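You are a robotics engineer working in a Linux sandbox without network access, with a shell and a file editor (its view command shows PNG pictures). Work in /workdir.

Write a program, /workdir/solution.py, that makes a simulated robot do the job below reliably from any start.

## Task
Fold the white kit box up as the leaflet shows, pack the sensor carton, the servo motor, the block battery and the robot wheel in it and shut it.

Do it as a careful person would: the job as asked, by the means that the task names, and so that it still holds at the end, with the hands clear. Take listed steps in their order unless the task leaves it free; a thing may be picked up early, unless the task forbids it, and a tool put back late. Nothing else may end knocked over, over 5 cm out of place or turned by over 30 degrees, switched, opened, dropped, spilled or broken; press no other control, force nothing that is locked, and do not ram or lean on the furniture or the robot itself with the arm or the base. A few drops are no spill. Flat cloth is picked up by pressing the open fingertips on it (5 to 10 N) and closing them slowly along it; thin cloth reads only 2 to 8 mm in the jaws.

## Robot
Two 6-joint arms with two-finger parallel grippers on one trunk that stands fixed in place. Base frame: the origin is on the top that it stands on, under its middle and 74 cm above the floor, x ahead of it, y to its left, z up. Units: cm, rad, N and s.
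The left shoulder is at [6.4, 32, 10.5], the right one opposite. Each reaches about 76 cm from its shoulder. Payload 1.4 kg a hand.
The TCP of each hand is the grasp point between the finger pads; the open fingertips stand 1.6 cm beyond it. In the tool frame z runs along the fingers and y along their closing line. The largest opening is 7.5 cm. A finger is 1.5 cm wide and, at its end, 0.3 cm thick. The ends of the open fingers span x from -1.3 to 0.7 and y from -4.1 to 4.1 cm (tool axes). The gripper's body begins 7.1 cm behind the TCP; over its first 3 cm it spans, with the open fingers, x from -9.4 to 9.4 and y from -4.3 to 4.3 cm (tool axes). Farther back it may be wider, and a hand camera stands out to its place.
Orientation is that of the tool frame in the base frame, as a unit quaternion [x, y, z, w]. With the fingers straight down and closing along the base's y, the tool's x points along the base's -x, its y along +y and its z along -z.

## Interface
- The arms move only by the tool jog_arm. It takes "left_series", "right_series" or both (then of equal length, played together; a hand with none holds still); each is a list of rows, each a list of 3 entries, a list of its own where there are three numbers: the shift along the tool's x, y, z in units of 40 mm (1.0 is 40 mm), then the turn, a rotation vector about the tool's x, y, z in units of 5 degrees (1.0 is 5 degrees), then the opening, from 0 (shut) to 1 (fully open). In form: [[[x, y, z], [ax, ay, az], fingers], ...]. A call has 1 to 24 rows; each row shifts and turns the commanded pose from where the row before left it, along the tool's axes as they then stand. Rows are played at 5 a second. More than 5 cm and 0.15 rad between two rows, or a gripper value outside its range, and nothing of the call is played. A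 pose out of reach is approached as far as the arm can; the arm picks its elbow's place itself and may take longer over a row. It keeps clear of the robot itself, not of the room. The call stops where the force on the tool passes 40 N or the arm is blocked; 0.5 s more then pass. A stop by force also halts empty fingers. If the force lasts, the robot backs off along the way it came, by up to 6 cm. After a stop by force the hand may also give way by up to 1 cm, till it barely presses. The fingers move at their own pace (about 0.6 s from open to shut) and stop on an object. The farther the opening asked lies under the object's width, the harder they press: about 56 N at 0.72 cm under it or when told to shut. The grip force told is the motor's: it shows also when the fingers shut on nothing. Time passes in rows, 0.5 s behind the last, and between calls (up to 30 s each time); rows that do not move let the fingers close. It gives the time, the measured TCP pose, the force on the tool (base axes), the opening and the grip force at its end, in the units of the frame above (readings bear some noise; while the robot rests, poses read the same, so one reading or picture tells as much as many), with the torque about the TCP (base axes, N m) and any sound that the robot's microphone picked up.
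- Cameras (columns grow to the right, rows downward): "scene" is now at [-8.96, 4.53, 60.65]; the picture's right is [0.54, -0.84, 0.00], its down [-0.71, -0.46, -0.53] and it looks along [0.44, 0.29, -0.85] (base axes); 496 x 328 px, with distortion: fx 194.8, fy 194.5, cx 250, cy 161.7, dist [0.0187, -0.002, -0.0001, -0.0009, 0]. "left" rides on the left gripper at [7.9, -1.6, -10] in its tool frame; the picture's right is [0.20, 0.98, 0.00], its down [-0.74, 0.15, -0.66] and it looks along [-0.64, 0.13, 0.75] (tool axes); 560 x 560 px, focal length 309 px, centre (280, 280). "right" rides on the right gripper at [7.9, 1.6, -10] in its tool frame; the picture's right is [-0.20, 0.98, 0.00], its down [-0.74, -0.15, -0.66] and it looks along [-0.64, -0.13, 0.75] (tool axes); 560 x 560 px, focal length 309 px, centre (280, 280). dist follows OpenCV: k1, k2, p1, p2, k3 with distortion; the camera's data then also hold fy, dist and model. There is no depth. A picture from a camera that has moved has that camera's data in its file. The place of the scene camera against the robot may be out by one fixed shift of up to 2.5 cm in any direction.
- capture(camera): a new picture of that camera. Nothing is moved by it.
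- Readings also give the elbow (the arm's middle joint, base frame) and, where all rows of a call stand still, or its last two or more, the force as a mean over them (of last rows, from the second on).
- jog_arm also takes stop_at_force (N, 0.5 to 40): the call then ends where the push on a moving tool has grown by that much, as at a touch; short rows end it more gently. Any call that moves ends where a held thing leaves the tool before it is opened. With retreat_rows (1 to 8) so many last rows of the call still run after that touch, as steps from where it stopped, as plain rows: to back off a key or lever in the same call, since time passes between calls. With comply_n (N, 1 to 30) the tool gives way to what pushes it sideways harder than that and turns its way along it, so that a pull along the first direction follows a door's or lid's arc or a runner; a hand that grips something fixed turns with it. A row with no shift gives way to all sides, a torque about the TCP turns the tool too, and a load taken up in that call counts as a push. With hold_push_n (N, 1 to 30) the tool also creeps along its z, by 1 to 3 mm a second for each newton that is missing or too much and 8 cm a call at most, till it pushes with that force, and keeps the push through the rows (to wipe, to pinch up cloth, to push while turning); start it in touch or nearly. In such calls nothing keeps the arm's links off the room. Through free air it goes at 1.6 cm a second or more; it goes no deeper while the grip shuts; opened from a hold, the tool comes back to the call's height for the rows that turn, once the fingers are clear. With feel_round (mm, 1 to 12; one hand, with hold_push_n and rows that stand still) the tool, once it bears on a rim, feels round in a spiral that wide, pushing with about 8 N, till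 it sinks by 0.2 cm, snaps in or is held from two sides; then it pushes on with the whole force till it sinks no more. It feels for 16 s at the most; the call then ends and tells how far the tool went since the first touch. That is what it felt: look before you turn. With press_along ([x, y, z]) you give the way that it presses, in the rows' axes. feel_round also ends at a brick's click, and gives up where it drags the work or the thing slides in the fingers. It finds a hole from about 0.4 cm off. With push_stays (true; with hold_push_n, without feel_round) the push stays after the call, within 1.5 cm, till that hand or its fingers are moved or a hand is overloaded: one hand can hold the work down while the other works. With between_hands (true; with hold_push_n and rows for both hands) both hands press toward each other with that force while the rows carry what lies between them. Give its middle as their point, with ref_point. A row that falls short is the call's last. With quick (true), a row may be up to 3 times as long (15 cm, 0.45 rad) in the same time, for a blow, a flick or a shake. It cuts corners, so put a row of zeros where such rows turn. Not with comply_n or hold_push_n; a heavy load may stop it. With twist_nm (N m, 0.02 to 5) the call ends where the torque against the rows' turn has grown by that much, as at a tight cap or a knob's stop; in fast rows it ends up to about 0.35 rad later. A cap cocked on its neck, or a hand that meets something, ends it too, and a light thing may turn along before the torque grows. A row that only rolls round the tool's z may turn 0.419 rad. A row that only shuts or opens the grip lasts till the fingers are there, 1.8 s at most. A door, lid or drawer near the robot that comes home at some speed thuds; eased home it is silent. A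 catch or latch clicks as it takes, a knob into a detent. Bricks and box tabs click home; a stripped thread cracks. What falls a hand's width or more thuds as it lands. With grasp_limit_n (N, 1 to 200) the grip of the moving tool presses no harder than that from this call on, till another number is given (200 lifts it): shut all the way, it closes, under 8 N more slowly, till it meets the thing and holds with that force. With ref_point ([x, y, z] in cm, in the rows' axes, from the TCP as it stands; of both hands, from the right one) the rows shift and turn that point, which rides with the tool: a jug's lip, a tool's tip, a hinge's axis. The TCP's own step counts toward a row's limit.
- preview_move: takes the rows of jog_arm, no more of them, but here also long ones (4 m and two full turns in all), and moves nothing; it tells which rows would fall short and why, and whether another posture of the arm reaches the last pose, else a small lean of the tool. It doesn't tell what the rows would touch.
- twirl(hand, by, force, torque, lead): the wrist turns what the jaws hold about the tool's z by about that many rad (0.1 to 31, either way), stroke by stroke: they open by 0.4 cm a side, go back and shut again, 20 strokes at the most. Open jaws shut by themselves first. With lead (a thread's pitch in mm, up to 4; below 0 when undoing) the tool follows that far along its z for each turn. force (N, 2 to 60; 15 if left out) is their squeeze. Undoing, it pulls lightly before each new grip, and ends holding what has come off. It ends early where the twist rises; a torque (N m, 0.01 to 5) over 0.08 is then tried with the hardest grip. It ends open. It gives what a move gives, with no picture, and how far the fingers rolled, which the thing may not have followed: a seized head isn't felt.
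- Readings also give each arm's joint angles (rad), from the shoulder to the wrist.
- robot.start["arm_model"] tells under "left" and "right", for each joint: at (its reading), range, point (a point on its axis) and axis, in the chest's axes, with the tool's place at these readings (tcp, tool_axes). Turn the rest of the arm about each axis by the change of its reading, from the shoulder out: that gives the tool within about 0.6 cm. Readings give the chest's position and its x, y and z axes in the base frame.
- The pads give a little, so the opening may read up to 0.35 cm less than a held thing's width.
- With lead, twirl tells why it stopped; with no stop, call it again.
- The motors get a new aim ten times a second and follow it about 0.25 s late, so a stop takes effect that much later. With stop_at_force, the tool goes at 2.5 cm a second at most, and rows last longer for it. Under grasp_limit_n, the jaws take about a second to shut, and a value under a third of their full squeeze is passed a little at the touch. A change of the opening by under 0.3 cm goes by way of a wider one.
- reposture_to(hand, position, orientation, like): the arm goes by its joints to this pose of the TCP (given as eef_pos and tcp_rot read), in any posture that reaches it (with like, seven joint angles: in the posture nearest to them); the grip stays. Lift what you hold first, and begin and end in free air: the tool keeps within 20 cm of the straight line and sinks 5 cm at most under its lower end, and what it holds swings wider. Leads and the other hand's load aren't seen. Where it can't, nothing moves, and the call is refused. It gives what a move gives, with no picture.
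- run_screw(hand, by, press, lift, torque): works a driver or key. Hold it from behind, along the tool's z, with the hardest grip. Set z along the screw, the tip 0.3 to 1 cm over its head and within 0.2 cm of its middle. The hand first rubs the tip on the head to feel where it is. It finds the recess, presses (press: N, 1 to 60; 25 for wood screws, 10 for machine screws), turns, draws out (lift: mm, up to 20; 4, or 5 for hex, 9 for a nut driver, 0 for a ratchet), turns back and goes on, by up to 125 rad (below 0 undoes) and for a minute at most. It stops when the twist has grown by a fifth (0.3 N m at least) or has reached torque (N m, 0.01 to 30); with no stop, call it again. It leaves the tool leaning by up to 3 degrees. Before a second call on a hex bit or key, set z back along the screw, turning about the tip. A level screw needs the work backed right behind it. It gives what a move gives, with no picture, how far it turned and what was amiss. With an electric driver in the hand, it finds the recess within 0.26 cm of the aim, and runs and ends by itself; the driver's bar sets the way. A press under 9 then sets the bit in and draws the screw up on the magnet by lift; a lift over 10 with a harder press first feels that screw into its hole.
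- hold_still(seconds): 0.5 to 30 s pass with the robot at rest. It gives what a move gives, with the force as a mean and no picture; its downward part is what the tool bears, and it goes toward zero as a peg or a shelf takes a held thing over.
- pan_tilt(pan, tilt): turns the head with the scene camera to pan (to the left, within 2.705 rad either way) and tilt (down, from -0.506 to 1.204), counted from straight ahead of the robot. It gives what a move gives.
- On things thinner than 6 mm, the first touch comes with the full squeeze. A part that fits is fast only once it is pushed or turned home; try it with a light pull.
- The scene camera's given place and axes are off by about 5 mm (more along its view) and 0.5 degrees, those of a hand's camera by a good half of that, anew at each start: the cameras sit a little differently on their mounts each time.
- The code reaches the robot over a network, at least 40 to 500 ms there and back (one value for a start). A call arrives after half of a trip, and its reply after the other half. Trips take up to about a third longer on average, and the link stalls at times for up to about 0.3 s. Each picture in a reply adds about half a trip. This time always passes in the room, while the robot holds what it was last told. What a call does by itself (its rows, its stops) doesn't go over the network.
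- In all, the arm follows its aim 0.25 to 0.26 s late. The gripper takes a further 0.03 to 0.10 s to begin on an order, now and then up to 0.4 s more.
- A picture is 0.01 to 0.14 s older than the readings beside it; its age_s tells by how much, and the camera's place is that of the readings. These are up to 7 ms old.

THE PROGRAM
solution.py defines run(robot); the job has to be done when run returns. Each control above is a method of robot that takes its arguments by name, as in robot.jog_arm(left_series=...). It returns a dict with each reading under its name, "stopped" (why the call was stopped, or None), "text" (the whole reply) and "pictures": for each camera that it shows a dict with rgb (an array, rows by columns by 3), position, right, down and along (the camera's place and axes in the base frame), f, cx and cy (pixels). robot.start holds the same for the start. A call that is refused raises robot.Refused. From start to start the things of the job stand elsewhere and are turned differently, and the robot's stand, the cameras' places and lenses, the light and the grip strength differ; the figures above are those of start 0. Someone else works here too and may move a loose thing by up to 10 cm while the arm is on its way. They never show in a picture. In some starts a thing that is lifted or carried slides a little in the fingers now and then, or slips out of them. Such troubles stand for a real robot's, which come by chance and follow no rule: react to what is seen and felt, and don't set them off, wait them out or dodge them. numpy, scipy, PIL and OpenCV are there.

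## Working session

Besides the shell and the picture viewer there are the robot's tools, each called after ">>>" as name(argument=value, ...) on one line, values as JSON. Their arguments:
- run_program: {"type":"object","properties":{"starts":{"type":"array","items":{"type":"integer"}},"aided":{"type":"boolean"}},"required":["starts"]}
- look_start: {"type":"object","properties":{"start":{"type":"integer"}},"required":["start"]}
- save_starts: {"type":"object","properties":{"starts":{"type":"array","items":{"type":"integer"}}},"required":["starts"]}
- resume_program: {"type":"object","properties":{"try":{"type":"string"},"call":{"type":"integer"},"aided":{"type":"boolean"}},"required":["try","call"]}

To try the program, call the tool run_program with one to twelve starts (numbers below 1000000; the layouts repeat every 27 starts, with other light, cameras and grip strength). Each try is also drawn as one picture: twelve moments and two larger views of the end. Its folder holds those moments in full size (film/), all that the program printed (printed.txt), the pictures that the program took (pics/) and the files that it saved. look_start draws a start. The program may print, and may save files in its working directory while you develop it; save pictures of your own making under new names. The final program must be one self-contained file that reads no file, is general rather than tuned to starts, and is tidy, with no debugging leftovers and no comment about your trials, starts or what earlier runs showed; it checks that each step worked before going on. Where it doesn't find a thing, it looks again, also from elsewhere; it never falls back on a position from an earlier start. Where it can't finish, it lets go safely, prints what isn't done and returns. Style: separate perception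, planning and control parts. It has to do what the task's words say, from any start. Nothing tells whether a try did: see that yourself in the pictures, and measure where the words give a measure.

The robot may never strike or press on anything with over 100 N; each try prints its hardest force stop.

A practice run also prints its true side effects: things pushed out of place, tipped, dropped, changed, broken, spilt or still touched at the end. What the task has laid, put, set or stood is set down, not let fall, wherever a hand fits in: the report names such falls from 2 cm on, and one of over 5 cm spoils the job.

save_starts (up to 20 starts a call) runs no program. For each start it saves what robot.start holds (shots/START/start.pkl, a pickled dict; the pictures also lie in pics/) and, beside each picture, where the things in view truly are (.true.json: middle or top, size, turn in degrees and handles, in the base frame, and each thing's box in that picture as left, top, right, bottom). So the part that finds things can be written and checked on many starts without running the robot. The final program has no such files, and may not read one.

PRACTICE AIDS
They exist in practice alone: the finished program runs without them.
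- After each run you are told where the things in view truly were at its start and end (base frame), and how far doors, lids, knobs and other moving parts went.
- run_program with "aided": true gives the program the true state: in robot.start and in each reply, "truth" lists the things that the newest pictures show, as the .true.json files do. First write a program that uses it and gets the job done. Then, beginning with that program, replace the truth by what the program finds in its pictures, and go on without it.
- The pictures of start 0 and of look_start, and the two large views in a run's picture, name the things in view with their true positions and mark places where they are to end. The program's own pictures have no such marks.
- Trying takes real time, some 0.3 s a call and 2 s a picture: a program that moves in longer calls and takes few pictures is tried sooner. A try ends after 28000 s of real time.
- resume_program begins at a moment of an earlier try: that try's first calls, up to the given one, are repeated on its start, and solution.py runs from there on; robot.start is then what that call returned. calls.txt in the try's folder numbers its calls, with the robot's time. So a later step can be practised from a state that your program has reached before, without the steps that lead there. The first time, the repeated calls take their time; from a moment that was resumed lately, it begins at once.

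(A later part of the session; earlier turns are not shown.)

```bash
cd /workdir; cat src/c_zplanner.py
```

```text
class Planner:
    """Chooses the hand and the way to do a fold, and where the other hand holds the box down meanwhile."""

    ENOUGH, LEAST, MOST_LAG = 1.5, 0.3, 12.0

    def __init__(self, estimate, room):
        self.estimate, self.room, self.rng = estimate, room, np.random.default_rng(0)
        self.lenience = 0.0
        self.forgive()

    def forgive(self):
        self.misgivings, self.bad_holds = collections.Counter(), []

    def distrust(self, task, hand, option, amount):
        """Makes a way that has not worked less likely to be chosen again."""
        self.misgivings[type(task), task.name, hand, str(option)] += amount

    def reach(self, hand, tcp, axes, force):
        """For tool poses in the box frame: the joints' true angles, their aims under the load, and their margin."""
        heading = self.estimate.heading
        tcp, axes = self.estimate.origin + tcp @ heading.T, heading @ axes
        (q, margin), read = inverse(hand, tcp, axes), self.estimate.joints_for(hand, tcp, axes)
        points, joint_axes, _, _ = arm_chain(hand, q)
        torques = np.stack([(np.cross(a, tcp - c) * (force @ heading.T)).sum(-1) for c, a in zip(points, joint_axes)], -1)
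        give = torques / 100 / JOINT_STIFFNESS
        slack = np.min([read - JOINT_MIN, JOINT_MAX - read, read + give - JOINT_MIN, JOINT_MAX - read - give], (0, -1))
        lag = np.linalg.norm(forward(hand, q + give)[0] - tcp, axis=-1)
        return np.stack([q, read + give]), np.min([10 * margin + 0.5, 10 * slack, self.MOST_LAG - lag], 0)

    def space(self, hand, q, opening, panels, skip):
        """The room that the arm has at these angles and aims, and the balls that it then fills."""
        centres, radii = arm_balls(hand, q, opening)
        return np.min([self.room.fixed_clearance(centres[0, :, BLADE_BALLS:], radii[BLADE_BALLS:]),
                       body_clearance(hand, centres, radii).min(0),
                       self.room.box_clearance(centres[0, :, skip:], radii[skip:], panels)], 0), centres, radii

    def ways(self, task):
        """The ways in which a hand can follow one of a task's paths, best first: worth, hand, option, balls."""
        paths = task.paths
        if not paths:
            return []
        stops, ends = [stop for *_, path in paths for stop in path], np.cumsum([len(path) for *_, path in paths])
        tcp, axes, opening, force = (np.array([getattr(stop, key) for stop in stops]) for key in ('tcp', 'axes', 'opening', 'force'))
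        panels, found = raised_panels([task.still]), []
        for hand in task.hands:
            q, margin = self.reach(hand, tcp, axes, force)
            for (cost, option, _), a, b in zip(paths, np.r_[0, ends], ends):
                if margin[a:b].min() > self.LEAST:
                    gaps, centres, radii = self.space(hand, q[:, a:b], opening[a:b], panels, task.touching)
                    safety = min(margin[a:b].min(), gaps.min() + task.slack, self.ENOUGH)
                    balls = np.vstack(centres[:, ::2]), radii
                    if safety > self.LEAST and (task.hold_on or mutual_clearance(balls, PARKED_BALLS[OTHER[hand]]).min() > ARMS_APART):
                        found.append((safety - cost - self.misgivings[type(task), task.name, hand, str(option)], hand, option, balls))
        return sorted(found, key=lambda way: -way[0])

    def holds(self, hand, task):
        """All ways for a hand to hold the box down for a task, best first: worth, places, axes, points and balls."""
        places, axes, points, cost = (np.concatenate(parts) for parts in zip(*map(hold_options, task.hold_on)))
        tcp = places - np.einsum('nij,nj->ni', axes, points)
        q, margin = self.reach(hand, tcp, axes, -task.hold_force * Z)
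        for by in hovers(places)[:-1]:
            hover, room = self.reach(hand, tcp + by, axes, 0 * Z)
            margin = np.minimum(margin, room)
            if places[0, 2] > 1:
                margin = np.minimum(margin, body_clearance(hand, *arm_balls(hand, hover[0], 0.0)))
        ok = np.flatnonzero((margin > self.LEAST) & (self.room.table_margin(self.estimate.origin + places @ self.estimate.heading.T) > 2.5))
        gaps, centres, radii = self.space(hand, q[:, ok], 0.0, raised_panels(task.states, task.hold_clears), 0)
        safety = np.min([margin[ok], gaps, centres[0, :, TIP_BALLS:BLADE_BALLS, 2].min(1) - 0.7], 0)
        cost = cost + np.maximum(q[0, :, 0] - 1.7, 0) + sum(np.linalg.norm(places - place, axis=1) < 2.5 for arm, place in self.bad_holds if arm == hand)
        worth = np.minimum(safety, self.ENOUGH) - cost[ok] - 0.03 * np.linalg.norm(places[ok] - task.near, axis=1)
        order = [i for i in np.argsort(-worth) if safety[i] > self.LEAST]
        balls = np.concatenate(centres[:, order, BLADE_BALLS:-1], 1), np.tile(radii[BLADE_BALLS:-1], 2)
        return worth[order], places[ok][order], axes[ok][order], points[ok][order], balls

    def with_holder(self, ways, task):
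        """The best of these ways together with a place for the other hand."""
        best, holds = (-np.inf, None), {}
        for worth, hand, option, (centres, radii) in ways:
            if OTHER[hand] not in holds:
                holds[OTHER[hand]] = self.holds(OTHER[hand], task)
            value, places, axes, points, (held, sizes) = holds[OTHER[hand]]
            swept = centres[:, BLADE_BALLS:-1].reshape(-1, 3), np.tile(radii[BLADE_BALLS:-1], len(centres))
            hopeful = np.flatnonzero(worth + value > best[0] + 0.05)
            thick, heavy = swept[1] > 3, sizes > 3
            coarse = mutual_clearance((held[hopeful][:, heavy], sizes[heavy]), (swept[0][thick][::3], swept[1][thick][::3]))
            for chunk in np.array_split(hopeful[coarse > ARMS_APART], max(1, (coarse > ARMS_APART).sum() // 30)):
                if not len(chunk) or worth + value[chunk[0]] < best[0] + 0.05:
                    break
                gap = mutual_clearance((held[chunk], sizes), swept) - ARMS_APART
                total = np.where(gap > 0, worth + value[chunk] + np.minimum(gap / 1.5 - self.ENOUGH, 0), -np.inf)
                i = chunk[total.argmax()]
                if total.max() > best[0]:
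                    best = total.max(), (hand, option, Stop(places[i], axes[i], 0.0, points[i], -task.hold_force * Z))
        return best

    def choose(self, task):
        """The worth of the best way to do a task, and that way: hand, option and the other hand's hold."""
        if any(self.room.table_margin(self.estimate.origin + self.estimate.heading @ point) < 1.5 for point in task.backed):
            return -np.inf, None
        cramped = max(0.5 - self.room.card_room(self.estimate.origin + task.sweep @ self.estimate.heading.T)[1].min(initial=9), 0)
        ways = [(worth - 1.5 * cramped, *way) for worth, *way in self.ways(task)]
        if task.sequel:
            sequels = [task.sequel(*way[1:3]) for way in ways]
            worths = {key: self.choose(sequel)[0] for key, sequel in {sequel.key: sequel for sequel in sequels}.items()}
            ways = sorted(((way[0] + min(worths[sequel.key] - 2, 0) / 2, *way[1:]) for way, sequel in zip(ways, sequels)
                           if np.isfinite(worths[sequel.key])), key=lambda way: -way[0])
        if task.hold_on:
            return self.with_holder(ways, task)
        return (ways[0][0], (*ways[0][1:3], None)) if ways else (-np.inf, None)

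    def grips(self, hand, part, others):
        """The ways in which a hand can take a part up from among others, each with a cost."""
        found, solids, panels = [], [Solid(other.corners()) for other in others], raised_panels([self.estimate.angles])
        for option in itertools.product(range(0, 360, 30 if part.round else 90), (0, -15, 15, -30, 30)):
            grip = part.grip(*option).seen_from(part.place, part.axes)
            q = self.estimate.joints_for(hand, grip.tcp + np.outer((0, 3, Pack.HEIGHT), Z), np.array([grip.axes] * 3))
            centres, radii = arm_balls(hand, q, grip.opening)
            reach = 10 * min(inverse(hand, grip.tcp + Pack.HEIGHT * Z, grip.axes)[1], np.minimum(q - JOINT_MIN, JOINT_MAX - q).min())
            room = min(self.room.fixed_clearance(centres[:, BLADE_BALLS:], radii[BLADE_BALLS:]).min(), body_clearance(hand, centres, radii).min(),
                       self.room.box_clearance(centres, radii, panels).min(),
                       mutual_clearance((centres, radii), PARKED_BALLS[OTHER[hand]]).min() - ARMS_APART)
            gap = min([(solid.distance(centres) - radii).min() for solid in solids] + [1])
            if min(reach, room) > self.LEAST:
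                found.append((abs(option[1]) / 40 + max(1 - reach, 0) + 1.5 * max(0.5 - gap, 0), option))
        return found

    def outlooks(self, hand, focus, distances, other, count=3000):
        """Random free postures in which a hand's camera has this point in view above the fingers."""
        rng = np.random.default_rng(self.rng.integers(1 << 30))
        R = turn(Z, rng.uniform(0, 2 * np.pi, count)) @ turn(Y, rng.uniform(0, 1, count) + np.pi) @ turn(Z, rng.uniform(0, 2 * np.pi, count))
        ray = unit(np.c_[rng.uniform(-0.45, 0.45, count), rng.uniform(-0.55, -0.3, count), np.ones(count)]) @ CAMERA_AXES[hand].T
        p = focus - np.einsum('nij,nj->ni', R, CAMERA_PLACE[hand] + rng.uniform(*distances, (count, 1)) * ray)
        q = self.estimate.joints_for(hand, p, R)
        steep = np.einsum('nj,nj->n', R[:, 2], ray) < -0.65
        ok = np.flatnonzero((inverse(hand, p, R)[1] > 0.05) & (np.minimum(q - JOINT_MIN, JOINT_MAX - q).min(1) > 0.1) & steep)
        ok = ok[self.room.clearance(hand, q[ok], 4.0, other, raised_panels([self.estimate.angles])) > 2.5]
        return q[ok], p[ok], R[ok]

    def calibration_postures(self, hand, other, count=5):
        """Low postures with the box in view that tell the most about an arm's errors."""
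        estimate = self.estimate
        q = self.rng.uniform([-1.4, -0.6, 0.9, -0.3, 0.6, -1.9], [1.5, 1.0, 2.5, 1.45, 2.5, 1.9], (120000, 6))
        p, R = forward(hand, q)
        eyes = p + R @ CAMERA_PLACE[hand]
        x, y, z = np.einsum('nij,ni->jn', R @ CAMERA_AXES[hand], estimate.origin - eyes)
        in_view = (abs(x) < 0.3 * z) & (abs(y + 0.4 * z) < 0.2 * z) & (np.linalg.norm(estimate.origin - eyes, axis=1) < 32)
        ok = np.flatnonzero(in_view & (abs(p[:, 2] - 10) < 4) & (R[:, 2, 2] < -0.6) & (abs(p[:, 0] - 23) < 15))[:400]
        ok = ok[self.room.clearance(hand, q[ok], FULL_OPENING, other, []) > 2.9][:150]
        observations = [estimate.observation(hand, q[i], eyes[i]) for i in ok]
        at_tips = np.vstack([np.zeros(39)] + [estimate.observation(hand, q[i], p[i])[:3] for i in ok])
        P, noise, chosen = estimate.covariance, 2 * np.diag(estimate.PICTURE_SPREAD ** 2), []
        for _ in range(min(count, len(ok))):
            after = [P - P @ H.T @ np.linalg.solve(H @ P @ H.T + noise, H @ P) for H in observations]
            best = np.argmin(np.tensordot(after, at_tips.T @ at_tips))
            P = after[best]
            chosen.append(q[ok[best]])
        return sorted(chosen, key=lambda q: q[5])

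    def overlook(self, hand, place, now, other, elsewhere=False):
        """A posture from which the hand's camera looks steeply down on this place, or None."""
        q, p, R = self.outlooks(hand, place, (23, 30), other)
        steepness = unit(p + R @ CAMERA_PLACE[hand] - place)[:, 2]
        effort = np.linalg.norm(q - now, axis=1)
        return q[(effort / 10 - 3 * steepness + 3 * elsewhere * (effort < 0.8)).argmin()] if len(q) else None

    def viewpoint(self, hand, hinges, now, other, elsewhere=False):
        """A posture, not far from the present one, from which the box and these hinges show well."""
        placed, estimate = fold(self.estimate.angles), self.estimate
        focus = np.mean([PANELS[name].outline.mean(0) @ placed[name][0][:, :2].T + placed[name][1] for name in hinges] or [-3 * X], 0)
        q, p, R = self.outlooks(hand, estimate.origin + estimate.heading @ (0.75 * focus), (22, 30), other)
        effort = np.linalg.norm((q - now) * [1.5, 1.5, 1.2, 1, 1, 0.5], axis=1)
        costs = {}
        for i in np.argsort(effort + 9 * elsewhere * (effort < 0.7))[:320 if elsewhere else 120:4]:
            view = View.planned(hand, p[i], R[i])
            hide_own_hand(view, p[i], R[i], 0.0)
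            hide_robot(view, [other])
            doubt, points = estimate.doubt_after(view, hand, q[i], hinges)
            costs[i] = doubt + 300 / (points + 1) + effort[i] / 4
        return q[min(costs, key=costs.get)] if costs else None

    def worth_at(self, tasks, pose=None):
        """How well each of these tasks goes with the box where it is, or at this pose, up to the first that does not go."""
        estimate = copy.copy(self.estimate)
        estimate.x = np.r_[estimate.x[:36], estimate.x[36:] if pose is None else pose]
        planner, worths = copy.copy(self), []
        planner.estimate, planner.room = estimate, copy.copy(self.room)
        planner.room.estimate = estimate
        if pose is not None:
            planner.forgive()
        for task in tasks:
            worth = planner.choose(task)[0] - self.ENOUGH * bool(task.hold_on)
            if worth < task.least_worth - self.lenience:
                break
            worths.append(worth)
        return worths


class Moves:
    """The poses on the table to which the box can be slid from where it is, and the ways there."""

    AXES = np.arange(12, 39, 2), np.arange(-34, 35, 2), np.radians(np.arange(0, 360, 10))
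    SWEET_SPOT = np.array([26, 0])

    def __init__(self, estimate, room):
        self.room, self.now, self.poses = room, estimate.x[36:].copy(), np.stack(np.meshgrid(*self.AXES, indexing='ij'), -1).reshape(-1, 3)
        placed = fold(estimate.angles)
        rim = np.vstack([np.linspace(panel.outline, np.roll(panel.outline, 1, 0), 4)[1:].reshape(-1, 2) @ placed[name][0][:, :2].T + placed[name][1]
                         for name, panel in PANELS.items()])
        rim = rim[np.unique((rim / [2, 2, 6]).round(), axis=0, return_index=True)[1]]
        things, feet = (gaps.min(-1) for gaps in room.card_room(self.placed(rim)))
        self.footing = room.table_margin(self.placed(PANELS['bottom'].outline @ np.eye(2, 3))).min(-1)
        self.free = (things > 1.5) & (feet > -3) & (self.footing > 1)
        toll = 1 + 15 * np.maximum(2 - things, 0) + np.maximum(1 - feet, 0) + 2 * np.maximum(-1 - self.footing, 0)
        reach = self.reach(Slide(estimate.angles, np.zeros((1, 3))))
        toll += np.maximum(np.hypot(self.poses[:, 0] - 24, self.poses[:, 1] / 2.2) - 9, 0) / 3 + 8 * np.clip(1 - reach, 0, 2)
        self.free &= reach > 0.8
        index = np.arange(len(self.poses)).reshape([len(axis) for axis in self.AXES])
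        links = []
        for step in itertools.product((-1, 0, 1), repeat=3):
            a, b = index.ravel(), np.roll(index, step, (0, 1, 2)).ravel()
            length = self.apart(self.poses[a], self.poses[b])
            links.append(np.c_[length * (toll[a] + toll[b]) / 2, a, b][length < 5])
        cost, a, b = np.vstack(links).T
        self.cost, self.before = dijkstra(coo_matrix((cost, (a.astype(int), b.astype(int)))), return_predecessors=True,
                                          indices=self.apart(self.poses, self.now).argmin())

    @staticmethod
    def apart(a, b):
        return np.hypot(np.linalg.norm((a - b)[..., :2], axis=-1), 24 * np.sin((a - b)[..., 2] / 2))

    def placed(self, points):
        return points @ np.swapaxes(turn(Z, self.poses[:, 2]), 1, 2) + (self.poses * [1, 1, 0])[:, None]

    def reach(self, slide):
        """How well the better hand can grip a wall at each pose."""
        margins = [np.zeros(len(self.poses))]
        for hand, (_, option) in itertools.product(HANDS, slide.options[::2]):
            grip = slide.legs(*option)[1][0]
            tcp, axes = self.placed(grip.tcp[None])[:, 0], turn(Z, self.poses[:, 2]) @ grip.axes
            nearest_corner = np.linalg.norm((tcp[:, None] + np.array([(-9, 0, -8), (9, 0, -11)]) @ np.swapaxes(axes, 1, 2) - shoulder(hand))[..., :2], axis=2).min(1)
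            margins.append(np.minimum(10 * inverse(hand, tcp, axes)[1], nearest_corner - 12))
        return np.max(margins, 0)

    def promising(self, tasks):
        """Well spread poses, those first that bring the work between the arms at the least effort."""
        work = self.placed(np.mean([task.near for task in tasks], 0)[None])[:, 0, :2]
        facing = turn(Z, self.poses[:, 2]) @ np.mean([task.facing for task in tasks], 0)
        cost = np.linalg.norm((work - self.SWEET_SPOT) / [4, 8], axis=1) - 2 * facing[:, 0] + self.cost / 60
        cost -= 2 * tasks[0].crosswise * np.minimum(abs(np.sin(self.poses[:, 2])), 0.85)
        backed = [point for task in tasks for point in task.backed]
        cost[~self.free | (self.room.table_margin(self.placed(np.array([0 * X] + backed))).min(1) < 2.5)] = np.inf
        while np.isfinite(cost.min()):
            best = cost.argmin()
            yield best
            distance = self.apart(self.poses, self.poses[best])
            cost += np.where(distance < 3, np.inf, 1.5 * np.exp(-(distance / 7) ** 2))

    def way_to(self, goal):
        """The poses on the way to a goal, in the box's present frame."""
        nodes = [goal]
        while self.before[nodes[-1]] >= 0:
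            nodes.append(self.before[nodes[-1]])
        way = np.vstack([self.now, self.poses[nodes[-2::-1] or [goal]]]) - self.now
        way[:, 2] = np.unwrap(way[:, 2])
        way[1:-1] = (way[:-2] + way[1:-1] + way[2:]) / 3
        return way[1:] @ turn(Z, self.now[2])
```

```bash
cd /workdir; cat src/c_plan.py | sed -n 1,150p; ls mim; cat mim/go.py; cat exp/p2.py; grep -n "def \|friction" mim/*.py | head -60
```

```text
# ======================================================================================================
# Planning
# ======================================================================================================

class Stop:
    """One stop of a hand's path: a point of the tool, its place, the tool's axes and the opening.

    With a force, the arm is aimed so far beyond the place that the point presses with that force.
    """

    def __init__(self, place, axes, opening, point=None, force=(0, 0, 0)):
        self.place, self.axes, self.opening = np.array(place, float), axes, opening
        self.point = fingertip(0, 0) if point is None else point
        self.force = np.array(force, float)

    @property
    def tcp(self):
        return self.place - self.axes @ self.point

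    def but(self, **changes):
        return Stop(**{**vars(self), **changes})

    def shifted(self, by):
        return self.but(place=self.place + by)

    def backed(self, by):
        return self.but(place=self.place - by * self.axes[:, 2], force=np.zeros(3))

    def seen_from(self, origin, heading):
        return self.but(place=origin + heading @ self.place, axes=heading @ self.axes, force=heading @ self.force)


def between(a, b, step=1.0, twist=0.1):
    """Stops along the straight way from a to b, without a."""
    start, w = a.tcp + a.axes @ b.point, to_rotvec(b.axes @ a.axes.T)
    n = int(np.ceil(max(np.linalg.norm(b.place - start) / step, np.linalg.norm(w) / twist,
                        abs(b.opening - a.opening) / 2.5, np.linalg.norm(b.force - a.force) / 5, 1)))
    return [Stop(start + t * (b.place - start), from_rotvec(t * w) @ a.axes, a.opening + t * (b.opening - a.opening),
                 b.point, a.force + t * (b.force - a.force)) for t in np.arange(1, n + 1) / n]


def through(stops, step=1.0, twist=0.1):
    return [stop for a, b in zip(stops, stops[1:]) for stop in between(a, b, step, twist)]


# Balls that fill a finger (from its inner face), the hand and its camera: x, y, z, radius.
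FINGER_BALLS = np.array([(0.1, 0.1, 1.1, 0.5), (0, 0.2, -0.7, 0.6), (-1.8, 0.2, -0.8, 0.6),
                         (-0.2, 0.5, -2.8, 0.9), (-2.4, 0.5, -2.8, 0.9), (-4.6, 0.5, -3.1, 0.9)] +
                        [(x, 1.3, -5.7, 1.5) for x in (-8.1, -5.6, -3.1, -0.6)])
HAND_BALLS = np.array([(x, y, -8.4, 2.0) for x in (-7.5, -4.4, -1.2) for y in (-2.8, 2.8)] +
                      [(-4.4, 0, -11.6, 3.8), (-4.4, 0, -16.6, 3.8), (0.5, 0, -12, 2), (4.2, 0.8, -12, 1.8), (8.3, 1.6, -10.7, 2.4)])
TIP_BALLS, BLADE_BALLS = 6, 12
MAST_RADIUS, FOOT_RADIUS, FOOT_PLATE = 4.5, 7.5, np.array([4, 10.5, 2])


def arm_balls(hand, q, opening):
    """Centres and radii of balls that fill an arm; the fingertips come first."""
    points, axes, p, R = arm_chain(hand, q)
    fingers = np.repeat(FINGER_BALLS, 2, 0)
    balls = np.vstack([fingers, HAND_BALLS * [1, -SIDE[hand], 1, 1]])
    local = np.broadcast_to(balls[:, :3], (*np.shape(opening), len(balls), 3)).copy()
    local[..., :len(fingers), 1] = (fingers[:, 1] + np.asarray(opening)[..., None] / 2) * np.resize([1, -1], len(fingers))
    links = [points[4] + 7.2 * SIDE[hand] * axes[4], (points[3] + points[4]) / 2]
    links += [points[3] + t * (points[2] - points[3]) for t in np.linspace(0, 1, 6)]
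    links += [points[2] + t * (points[1] - points[2]) for t in np.linspace(0.2, 1, 5)]
    centres = np.concatenate([p[..., None, :] + local @ np.swapaxes(R, -1, -2), np.stack(links, -2)], -2)
    return centres, np.r_[balls[:, 3], 3.8, 4.4, 4.4, [3.8] * 4, 6.2, [3.8] * 5]


PARKED_BALLS = {hand: arm_balls(hand, PARKED, FULL_OPENING) for hand in HANDS}
ARMS_APART = 1.3


class Solid:
    """A convex body, given by its faces."""

    def __init__(self, corners):
        self.faces = np.unique(ConvexHull(corners).equations.round(4), axis=0)

    def distance(self, points):
        return functools.reduce(np.maximum, (points @ face[:3] + face[3] for face in self.faces))


def raised_panels(states, names=tuple(PANELS)):
    """The panels that stand off the table in any of these states of the box, each with its placement."""
    found = {}
    for angles in states:
        for name in names:
            R, t = placement(name, angles)
            corners = PANELS[name].outline @ R[:, :2].T + t
            if corners[:, 2].max() > 0.35:
                found[name, corners.round(1).tobytes()] = PANELS[name], R, t, corners.min(0), corners.max(0)
    return list(found.values())


def card_clearance(centres, radii, panels, enough=3.0):
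    """The least room between these panels and each set of balls in the box frame."""
    points, sizes = centres.reshape(-1, 3), np.broadcast_to(radii, centres.shape[:-1]).ravel()
    gaps = np.full(len(points), enough)
    low = np.flatnonzero(points[:, 2] - sizes < max([high[2] for *_, high in panels], default=0) + enough)
    points, sizes = points[low], sizes[low]
    for panel, R, t, lowest, highest in panels:
        near = np.flatnonzero(np.maximum(lowest - points, points - highest).max(1) < sizes + enough)
        local = (points[near] - t) @ R
        beside = (local[:, :2] @ panel.normals.T - (panel.outline * panel.normals).sum(1)).max(1, initial=0)
        gaps[low[near]] = np.minimum(gaps[low[near]], np.hypot(beside, local[:, 2] - CARD / 2) - CARD / 2 - sizes[near])
    return gaps.reshape(centres.shape[:-1]).min(-1, initial=enough)


def body_clearance(hand, centres, radii):
    """Room toward the mast, the arm's own upper arm and the feet of both arms."""
    own = len(radii) - 11
    hand_balls, upper_arm = (centres[..., :own, :], radii[:own]), (centres[..., -4:, :], np.array([4, 4.5, 5.5, 7]))
    feet = [np.hypot(np.linalg.norm(centres[..., :own, :2] - shoulder(arm)[:2], axis=-1), np.maximum(centres[..., :own, 2] - top, 0)) - size
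            for arm, top, size in ((hand, 8, FOOT_RADIUS - 1.5), (OTHER[hand], 12, FOOT_RADIUS))]
    feet += [np.linalg.norm(np.maximum(abs(centres[..., :own, :] - shoulder(hand) * [1, 1, 0]) - FOOT_PLATE, 0), axis=-1) - 0.5]
    return np.min([(np.linalg.norm(centres[..., :2], axis=-1) - MAST_RADIUS - np.minimum(radii, 4.4)).min(-1),
                   mutual_clearance(hand_balls, upper_arm), (np.min(feet, 0) - radii[:own]).min(-1)], 0)


def mutual_clearance(a, b):
    squares = (a[0] ** 2).sum(-1)[..., :, None] + (b[0] ** 2).sum(-1)[..., None, :] - 2 * a[0] @ np.swapaxes(b[0], -1, -2)
    return (np.sqrt(np.maximum(squares, 0)) - a[1][:, None] - b[1]).min((-1, -2))


class Room:
    """What the arms have to keep clear of."""

    def __init__(self, estimate):
        self.estimate, self.solids, self.walls, self.table_edges = estimate, {}, [], []
        self.rng = np.random.default_rng(0)

    def furnish(self, edges, kinds):
        """Takes in the table's edges and what lies beyond each."""
        self.table_edges, self.walls = edges, [edge - 0.5 * Z for edge, kind in zip(edges, kinds) if kind == 'wall']
        for (a, b, c), kind in zip(edges, kinds):
            if kind == 'bench':
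                self.solids['bench', a, b] = Solid(block((80, 300, 12), (-c - 44, 0)) @ turn(Z, np.arctan2(b, a)).T)

    def table_margin(self, points):
        return np.min([points[..., :2] @ edge[:2] + edge[2] for edge in self.table_edges] + [0 * points[..., 0] + 50], 0)

    def card_room(self, points):
        """Room for card at these points toward the things that stand about, and toward the robot's feet."""
        things = [points[..., :2] @ wall[:2] + wall[2] for wall in self.walls] + [solid.distance(points) for solid in self.solids.values()]
        feet = np.min([np.linalg.norm(points[..., :2] - foot[:2], axis=-1) - radius
                       for foot, radius in ((0 * X, 3.8), (shoulder('left'), 5), (shoulder('right'), 5))], 0)
        return np.min(things + [np.where(points[..., 2] > 1.5, feet - 0.5, 50)], 0), feet
go.py
sim.py
# usage: go.py exp/file.py [python kwargs for Sim]
import os; os.environ["OMP_NUM_THREADS"]=os.environ["OPENBLAS_NUM_THREADS"]="1"
import sys,glob,traceback; sys.path[:0]=['/workdir/mim','/workdir/tools']
from sim import Sim; from mont import mont
src=''.join(open(f).read() for f in sorted(glob.glob('/workdir/src/[a-e]_*.py'))+['/workdir/dev/harness.py']+sys.argv[1].split(','))
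open('/tmp/mimsrc.py','w').write(src); exec(compile(src,'/tmp/mimsrc.py','exec'))
for kw in sys.argv[2:] or ['']:
    kw=eval('dict(%s)'%kw); ARG=kw.pop('arg',None); sim=Sim(**{**globals().get('SIM',{}),**kw}); d=Dev(Rec(sim),sim); print('---',kw,ARG)
    try: main(d)
    except Exception: traceback.print_exc(limit=-2)
if d.ims: mont(d.ims,'/workdir/view/a.png',4,labels=['']*99)
import numpy as np
def items(box):
    a=np.radians(box[2]-90); R=np.array([[np.cos(a),-np.sin(a)],[np.sin(a),np.cos(a)]])
    return {n:(*(np.array(box[:2])+R@PARTS[n][1]),box[2]) for n in PARTS}
BOX=(24,-2,320)
SIM=dict(box=BOX,items=items(BOX),angles={'right side':88,'left side':88,'right front ear':90,'left front ear':90,'right back ear':88,'left back ear':88,'front wall':90,'wall top':90,'inner wall':90,'right lid wing':100,'left lid wing':100,'lid flap':100,'back wall':45},catch=True)
def main(d):
    d.park_both(); d.CONTACTS=0.3
    t=LidShut(d.angles,'lid'); hand,(arc,lower,press,leave)=d.begin(t)
    for i in range(0,len(arc),6): d.follow(hand,arc[i:i+6]); d.note('arc',hand)
    d.arms.wait(6); d.note('wait',hand); o=OTHER[hand]
    for s in through(way_into(d.holding.pop(o))[::-1],2): d.follow(o,[s]); d.note('out',hand)
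    d.park(o); d.note('parked',hand)
    for i in range(0,len(lower),3): d.follow(hand,lower[i:i+3]); d.note('low',hand)
    d.follow(hand,press); d.note('pr',hand); d.follow(hand,leave); d.note('left',hand)
mim/sim.py:5:def mirror(p): return p+[(u,-v) for u,v in p[::-1]]
mim/sim.py:6:def flip(p): return [(u,-v) for u,v in p]
mim/sim.py:23:def Q_(R): return S_(np.roll(Rot.from_matrix(R).as_quat(),1))
mim/sim.py:27:    def __init__(s,box=(24,-14,90),items=None,seed=0,mu_f=.5,mu_t=.4,mu_c=.4,kc=.0134,keep=.52,Lmin=6,fric=1.,err=0.,catch=False,angles=None,obst=''):
mim/sim.py:29:        def mesh(n,V): meshes.append(f'<mesh name="{n}" vertex="{S_(np.array(V)/100)}"/>'); return n
mim/sim.py:30:        def panel(n,org):
mim/sim.py:37:            return f'<body name="{n}" pos="{S_((o-org)/100)}"><joint name="{n}" axis="{ax[0]} {ax[1]} 0" stiffness="{kc*max(L,Lmin)}" damping="{1.5e-4*L}" armature="1e-4" frictionloss="{1.3e-3*L}" solreffriction=".004 1" solimpfriction=".999 .9999 .001" range="-1.6 3.1"/>{g}{kids}</body>'
mim/sim.py:38:        def arm(h):
mim/sim.py:40:            J=lambda i,ax:f'<joint name="{h}{i}" axis="{ax}" damping="{kd[i]}" armature="{.03 if i<3 else .003}" frictionloss="{fr[i]}" solreffriction=".004 1" solimpfriction=".999 .9999 .001"/>'
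mim/sim.py:62:            its+=f'<body name="{n}" pos="{x/100} {y/100} {sz[2]/200+.003}" quat="{Q_(rz(np.radians(a)))}"><freejoint/><geom name="{n}" {g} mass="{m}" rgba="{c}" friction=".5"/></body>'
mim/sim.py:66:        <default><geom solref=".004 1" solimp=".99 .999 .0005"/><default class="card"><geom density="200" friction="{mu_c}" rgba=".95 .93 .85 1"/></default>
mim/sim.py:67:        <default class="fing"><geom friction="{mu_f} .005" condim="4" rgba=".3 .3 .35 1" contype="5"/></default><default class="arm"><geom rgba=".45 .5 .6 1"/></default></default>
mim/sim.py:68:        <asset>{''.join(meshes)}</asset><worldbody><geom name="table" type="plane" size="1 1 1" friction="{mu_t}"/><geom name="mast" type="capsule" size=".03" fromto="-.01 0 .05 -.01 0 .6" rgba=".3 .3 .5 1" friction=".5"/>{obst}{bodies}</worldbody>
mim/sim.py:81:    def crease(s):
mim/sim.py:84:    def angles(s): return dict(zip(s.hn,np.degrees(s.d.qpos[s.ha])))
mim/sim.py:85:    def step(s,n):
mim/sim.py:96:    def contacts(s):
mim/sim.py:101:    def q(s,h): return s.d.qpos[s.qa[h]:s.qa[h]+6]-s.off[h]
mim/sim.py:102:    def force(s,h): return -np.linalg.solve((jac(h,s.q(h))*np.array([.01]*3+[1]*3)[:,None]).T,s.d.actuator_force[s.ua[h]:s.ua[h]+6]-s.m.dof_damping[s.m.joint(h+'0').dofadr[0]:][:6]*s.d.qvel[s.m.joint(h+'0').dofadr[0]:][:6])[:3]
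mim/sim.py:103:    def true_box(s): b=s.d.body('bottom'); R=b.xmat.reshape(3,3); return b.xpos*100-R@[0,0,.15],R.copy()
mim/sim.py:104:    def true_tool(s,h): b=s.d.body(h+'tcp'); return b.xpos*100,b.xmat.reshape(3,3).copy()
mim/sim.py:105:    def read(s,stopped=None):
mim/sim.py:112:    def hold_still(s,seconds):
mim/sim.py:114:    def jog_arm(s,left_series=None,right_series=None,grasp_limit_n=None):
mim/sim.py:140:    def fast(s):
mim/sim.py:144:    def hulls(s):
mim/sim.py:153:    def render(s,az,el,at=(0,0,3),span=36,size=(400,300),qpos=None,label=''):
```

```bash
cd /workdir; sed -n 28,37p mim/sim.py | cut -c1-260; sed -n 58,100p mim/sim.py | cut -c1-260
```

```text
        s.rng=rng=np.random.default_rng(seed); s.keep=keep; s.catch=catch; meshes=[]; act=[]; eq=[]
        def mesh(n,V): meshes.append(f'<mesh name="{n}" vertex="{S_(np.array(V)/100)}"/>'); return n
        def panel(n,org):
            par,piv,ax,poly,L=PAN[n]; o=np.array([*(piv or (0,0)),0.])
            g=f'<geom name="{n}" class="card" type="mesh" mesh="{mesh(n,[(u-o[0],v-o[1],z) for u,v in poly for z in (-.15,.15)])}"/>'
            if n=='inner wall':
                for k in (1,-1): g+=f'<geom name="tab{k}" class="card" type="box" size=".0016 .016 .0015" pos="{(16.56-12.03)/100} {k*.0447} 0" contype="0" conaffinity="4"/>'
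            kids=''.join(panel(k,o) for k in PAN if PAN[k][0]==n)
            if par is None: return f'<body name="{n}" pos="{box[0]/100} {box[1]/100} .0015" quat="{Q_(rz(np.radians(box[2]-90)))}"><freejoint name="box"/>{g}{kids}</body>'
            return f'<body name="{n}" pos="{S_((o-org)/100)}"><joint name="{n}" axis="{ax[0]} {ax[1]} 0" stiffness="{kc*max(L,Lmin)}" damping="{1.5e-4*L}" armature="1e-4" frictionloss="{1.3e-3*L}" solreffriction=".004 1" solimpfriction=".999 .9999 .001" range=
            {fing}</body></body></body></body></body></body>'''
        its=''
        for n,(x,y,a) in (items or {}).items():
            sz,m,c=ITEMS[n]; g=f'type="cylinder" size=".024 .009"' if 'wheel' in n else f'type="box" size="{S_(np.array(sz)/200)}"'
            its+=f'<body name="{n}" pos="{x/100} {y/100} {sz[2]/200+.003}" quat="{Q_(rz(np.radians(a)))}"><freejoint/><geom name="{n}" {g} mass="{m}" rgba="{c}" friction=".5"/></body>'
        bodies=panel('bottom',None)+arm('left')+arm('right')+its
        for n in ('front wall','wall top','inner wall','back wall','lid'): eq.append(f'<joint name="{n}" joint1="{n}" polycoef="1.5708 0 0 0 0" active="false" solref=".01 1"/>')
        xml=f'''<mujoco><compiler angle="radian"/><option timestep=".002" integrator="implicitfast" cone="elliptic" impratio="10"/>
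        <default><geom solref=".004 1" solimp=".99 .999 .0005"/><default class="card"><geom density="200" friction="{mu_c}" rgba=".95 .93 .85 1"/></default>
        <default class="fing"><geom friction="{mu_f} .005" condim="4" rgba=".3 .3 .35 1" contype="5"/></default><default class="arm"><geom rgba=".45 .5 .6 1"/></default></default>
        <asset>{''.join(meshes)}</asset><worldbody><geom name="table" type="plane" size="1 1 1" friction="{mu_t}"/><geom name="mast" type="capsule" size=".03" fromto="-.01 0 .05 -.01 0 .6" rgba=".3 .3 .5 1" friction=".5"/>{obst}{bodies}</worldbody>
        <contact><exclude body1="leftf1" body2="leftf-1"/><exclude body1="rightf1" body2="rightf-1"/></contact><equality>{''.join(eq)}</equality><actuator>{''.join(act)}</actuator></mujoco>'''
        s.m=m=mujoco.MjModel.from_xml_string(xml); s.d=d=mujoco.MjData(m)
        s.qa={h:m.joint(h+'0').qposadr[0] for h in SIDE}; s.ua={h:m.actuator(h+'0').id for h in SIDE}
        s.hn=[n for n in PAN if n!='bottom']; s.ha=np.array([m.joint(n).qposadr[0] for n in s.hn]); s.hi=np.zeros(len(s.hn)); s.lo=s.hi.copy(); s.hj=np.array([m.joint(n).id for n in s.hn]); s.My=np.array([.016*max(PAN[n][4],Lmin) for n in s.hn]); s.My[s.hn.ind
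        for n,a in (angles or {}).items():
            i=s.hn.index(n); d.qpos[s.ha[i]]=np.radians(a); s.hi[i]=np.radians(np.interp(a,s.REST[1],s.REST[0]))
        s.crease()
        s.off={h:rng.normal(0,err,6)*[1,1,1,2,2,2] for h in SIDE}; s.cmd={}; s.gt={}; s.gaim={}; s.sounds=[]; s.frames=[]; s.hits={}; s.maxf=0
        for h in SIDE:
            q=np.array([0,.2,1.4,1.45,1.57,0]); d.qpos[s.qa[h]:s.qa[h]+8]=[*q,.0375,.0375]; d.ctrl[s.ua[h]:s.ua[h]+7]=[*q,.0375]; s.cmd[h]=fk(h,q-s.off[h]); s.gt[h]=s.gaim[h]=.0375
        s.items=list(items or {}); s.step(10); s.start=s.read()
    REST=np.array([(0,0),(14,0),(19,3),(33,10),(44,16),(55,24),(88,40),(115,54),(138,65),(172,84),(230,112)]).T
    def crease(s):
        s.hi=np.maximum(s.hi,s.d.qpos[s.ha]); rest=np.radians(np.interp(np.degrees(s.hi),*s.REST))
        s.m.qpos_spring[s.ha]=rest; s.m.jnt_stiffness[s.hj]=s.My/np.maximum(s.hi-rest,np.radians(14))
    def angles(s): return dict(zip(s.hn,np.degrees(s.d.qpos[s.ha])))
    def step(s,n):
        m,d=s.m,s.d
        for _ in range(n):
            for h in SIDE:
                s.gaim[h]+=np.clip(s.gt[h]-s.gaim[h],-.00125,.00125); d.ctrl[s.ua[h]+6]=s.gaim[h]
            mujoco.mj_step(m,d,10); s.crease()
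            A=s.angles(); e=m.equality('front wall').id
            if not d.eq_active[e] and A['front wall']>82 and A['wall top']+A['inner wall']>174 and abs(A['wall top']-90)<10: d.eq_active[e:e+3]=1; s.sounds.append('click')
            if s.catch and not d.eq_active[e+3] and A['back wall']>86 and A['lid']+A['back wall']>177 and A['lid flap']>80: d.eq_active[e+3:e+5]=1; s.sounds.append('click')
        for (a,b),f in s.contacts().items():
            if any(k in a+b for k in ('motor','rail','cam','stalk','fore','upper','w4')) and 'servo' not in a+b or ('left f' in a+b and 'right f' in a+b and a.count('finger')+b.count('finger')==2): s.hits[a,b]=round(max(f,s.hits.get((a,b),0)),1)
    def contacts(s):
        out={}; f=np.zeros(6)
        for i in range(s.d.ncon):
            c=s.d.contact[i]; mujoco.mj_contactForce(s.m,s.d,i,f); k=(s.m.geom(c.geom1).name,s.m.geom(c.geom2).name); out[k]=out.get(k,0)+f[0]
        return {k:round(float(v),1) for k,v in out.items() if v>.15}
```

```bash
cd /workdir; cat tools/ed.py; python3 - <<'E'
import re
s=open('mim/sim.py').read()
s=s.replace("s.m.qpos_spring[s.ha]=rest; s.m.jnt_stiffness","s.crept=np.maximum(getattr(s,'crept',0),rest); s.crept+=np.maximum(.58*s.d.qpos[s.ha]-s.crept,0)*.02/6*(s.hi>.8)\n        s.m.qpos_spring[s.ha]=s.crept; s.m.jnt_stiffness")
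s=s.replace("catch=False,angles=None,","catch=False,his=None,angles=None,").replace("        s.crease()\n        s.off","        for n,a in (his or {}).items(): s.hi[s.hn.index(n)]=np.radians(a)\n        s.crease()\n        s.off")
open('mim/sim.py','w').write(s)
E
cat > /tmp/h.py <<'E'
import sys; sys.path[:0]=['/workdir/mim']
from sim import *
for mu in (.2,.3,.45,.6):
  for fm in (100,110,120,130,172):
    A={'right side':88,'left side':88,'right front ear':90,'left front ear':90,'right back ear':88,'left back ear':88,'front wall':90,'wall top':90,'inner wall':90,'right lid wing':100,'left lid wing':100,'lid flap':92,'back wall':90,'lid':92}
    s=Sim(box=(24,-2,320),angles=A,mu_c=mu,his={'lid flap':fm,'back wall':90,'lid':93})
    o=[]
    for t in (100,400,1000): s.step(t); a=s.angles(); o.append([round(a[k]) for k in ('back wall','lid','lid flap','left back ear')])
    print(mu,fm,o)
E
python3 /tmp/h.py
```

```text
def sub(path, old, new, count=1):
    s = open(path).read(); assert old in s, (path, old[:60]); open(path, 'w').write(s.replace(old, new, count))
def cut(path, start, end, new):
    s = open(path).read(); a = s.index(start); b = s.index(end, a) if end else len(s); open(path, 'w').write(s[:a] + new + s[b:])
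0.2 100 [[86, 89, 87, 89], [86, 89, 87, 89], [86, 89, 88, 89]]
0.2 110 [[42, 43, 50, 89], [40, 43, 50, 89], [39, 43, 50, 89]]
0.2 120 [[42, 43, 53, 89], [40, 43, 53, 89], [39, 43, 53, 89]]
0.2 130 [[42, 43, 57, 89], [40, 43, 57, 89], [39, 43, 57, 89]]
0.2 172 [[42, 43, 87, 91], [40, 43, 87, 91], [39, 43, 87, 91]]
0.3 100 [[86, 90, 87, 90], [86, 90, 87, 90], [86, 89, 87, 90]]
0.3 110 [[86, 89, 88, 89], [86, 89, 88, 89], [86, 88, 88, 89]]
0.3 120 [[42, 43, 52, 89], [40, 43, 53, 89], [39, 43, 53, 89]]
0.3 130 [[42, 43, 56, 89], [40, 43, 57, 89], [39, 43, 57, 89]]
0.3 172 [[41, 43, 87, 92], [40, 43, 87, 92], [39, 43, 87, 92]]
0.45 100 [[86, 90, 87, 90], [86, 90, 87, 90], [86, 89, 87, 90]]
0.45 110 [[86, 89, 88, 90], [86, 89, 88, 90], [86, 88, 88, 90]]
0.45 120 [[86, 87, 89, 90], [86, 87, 89, 90], [86, 86, 90, 90]]
0.45 130 [[42, 43, 56, 89], [41, 43, 56, 89], [40, 43, 57, 89]]
0.45 172 [[42, 43, 87, 92], [41, 43, 87, 91], [40, 43, 86, 91]]
0.6 100 [[86, 89, 88, 89], [86, 89, 88, 89], [86, 88, 88, 89]]
0.6 110 [[86, 88, 88, 89], [86, 88, 88, 89], [86, 87, 89, 89]]
0.6 120 [[86, 86, 90, 89], [86, 85, 90, 89], [86, 85, 90, 89]]
0.6 130 [[86, 81, 91, 89], [86, 81, 91, 89], [85, 80, 91, 89]]
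0.6 172 [[42, 43, 88, 87], [41, 43, 88, 87], [40, 43, 88, 87]]
```

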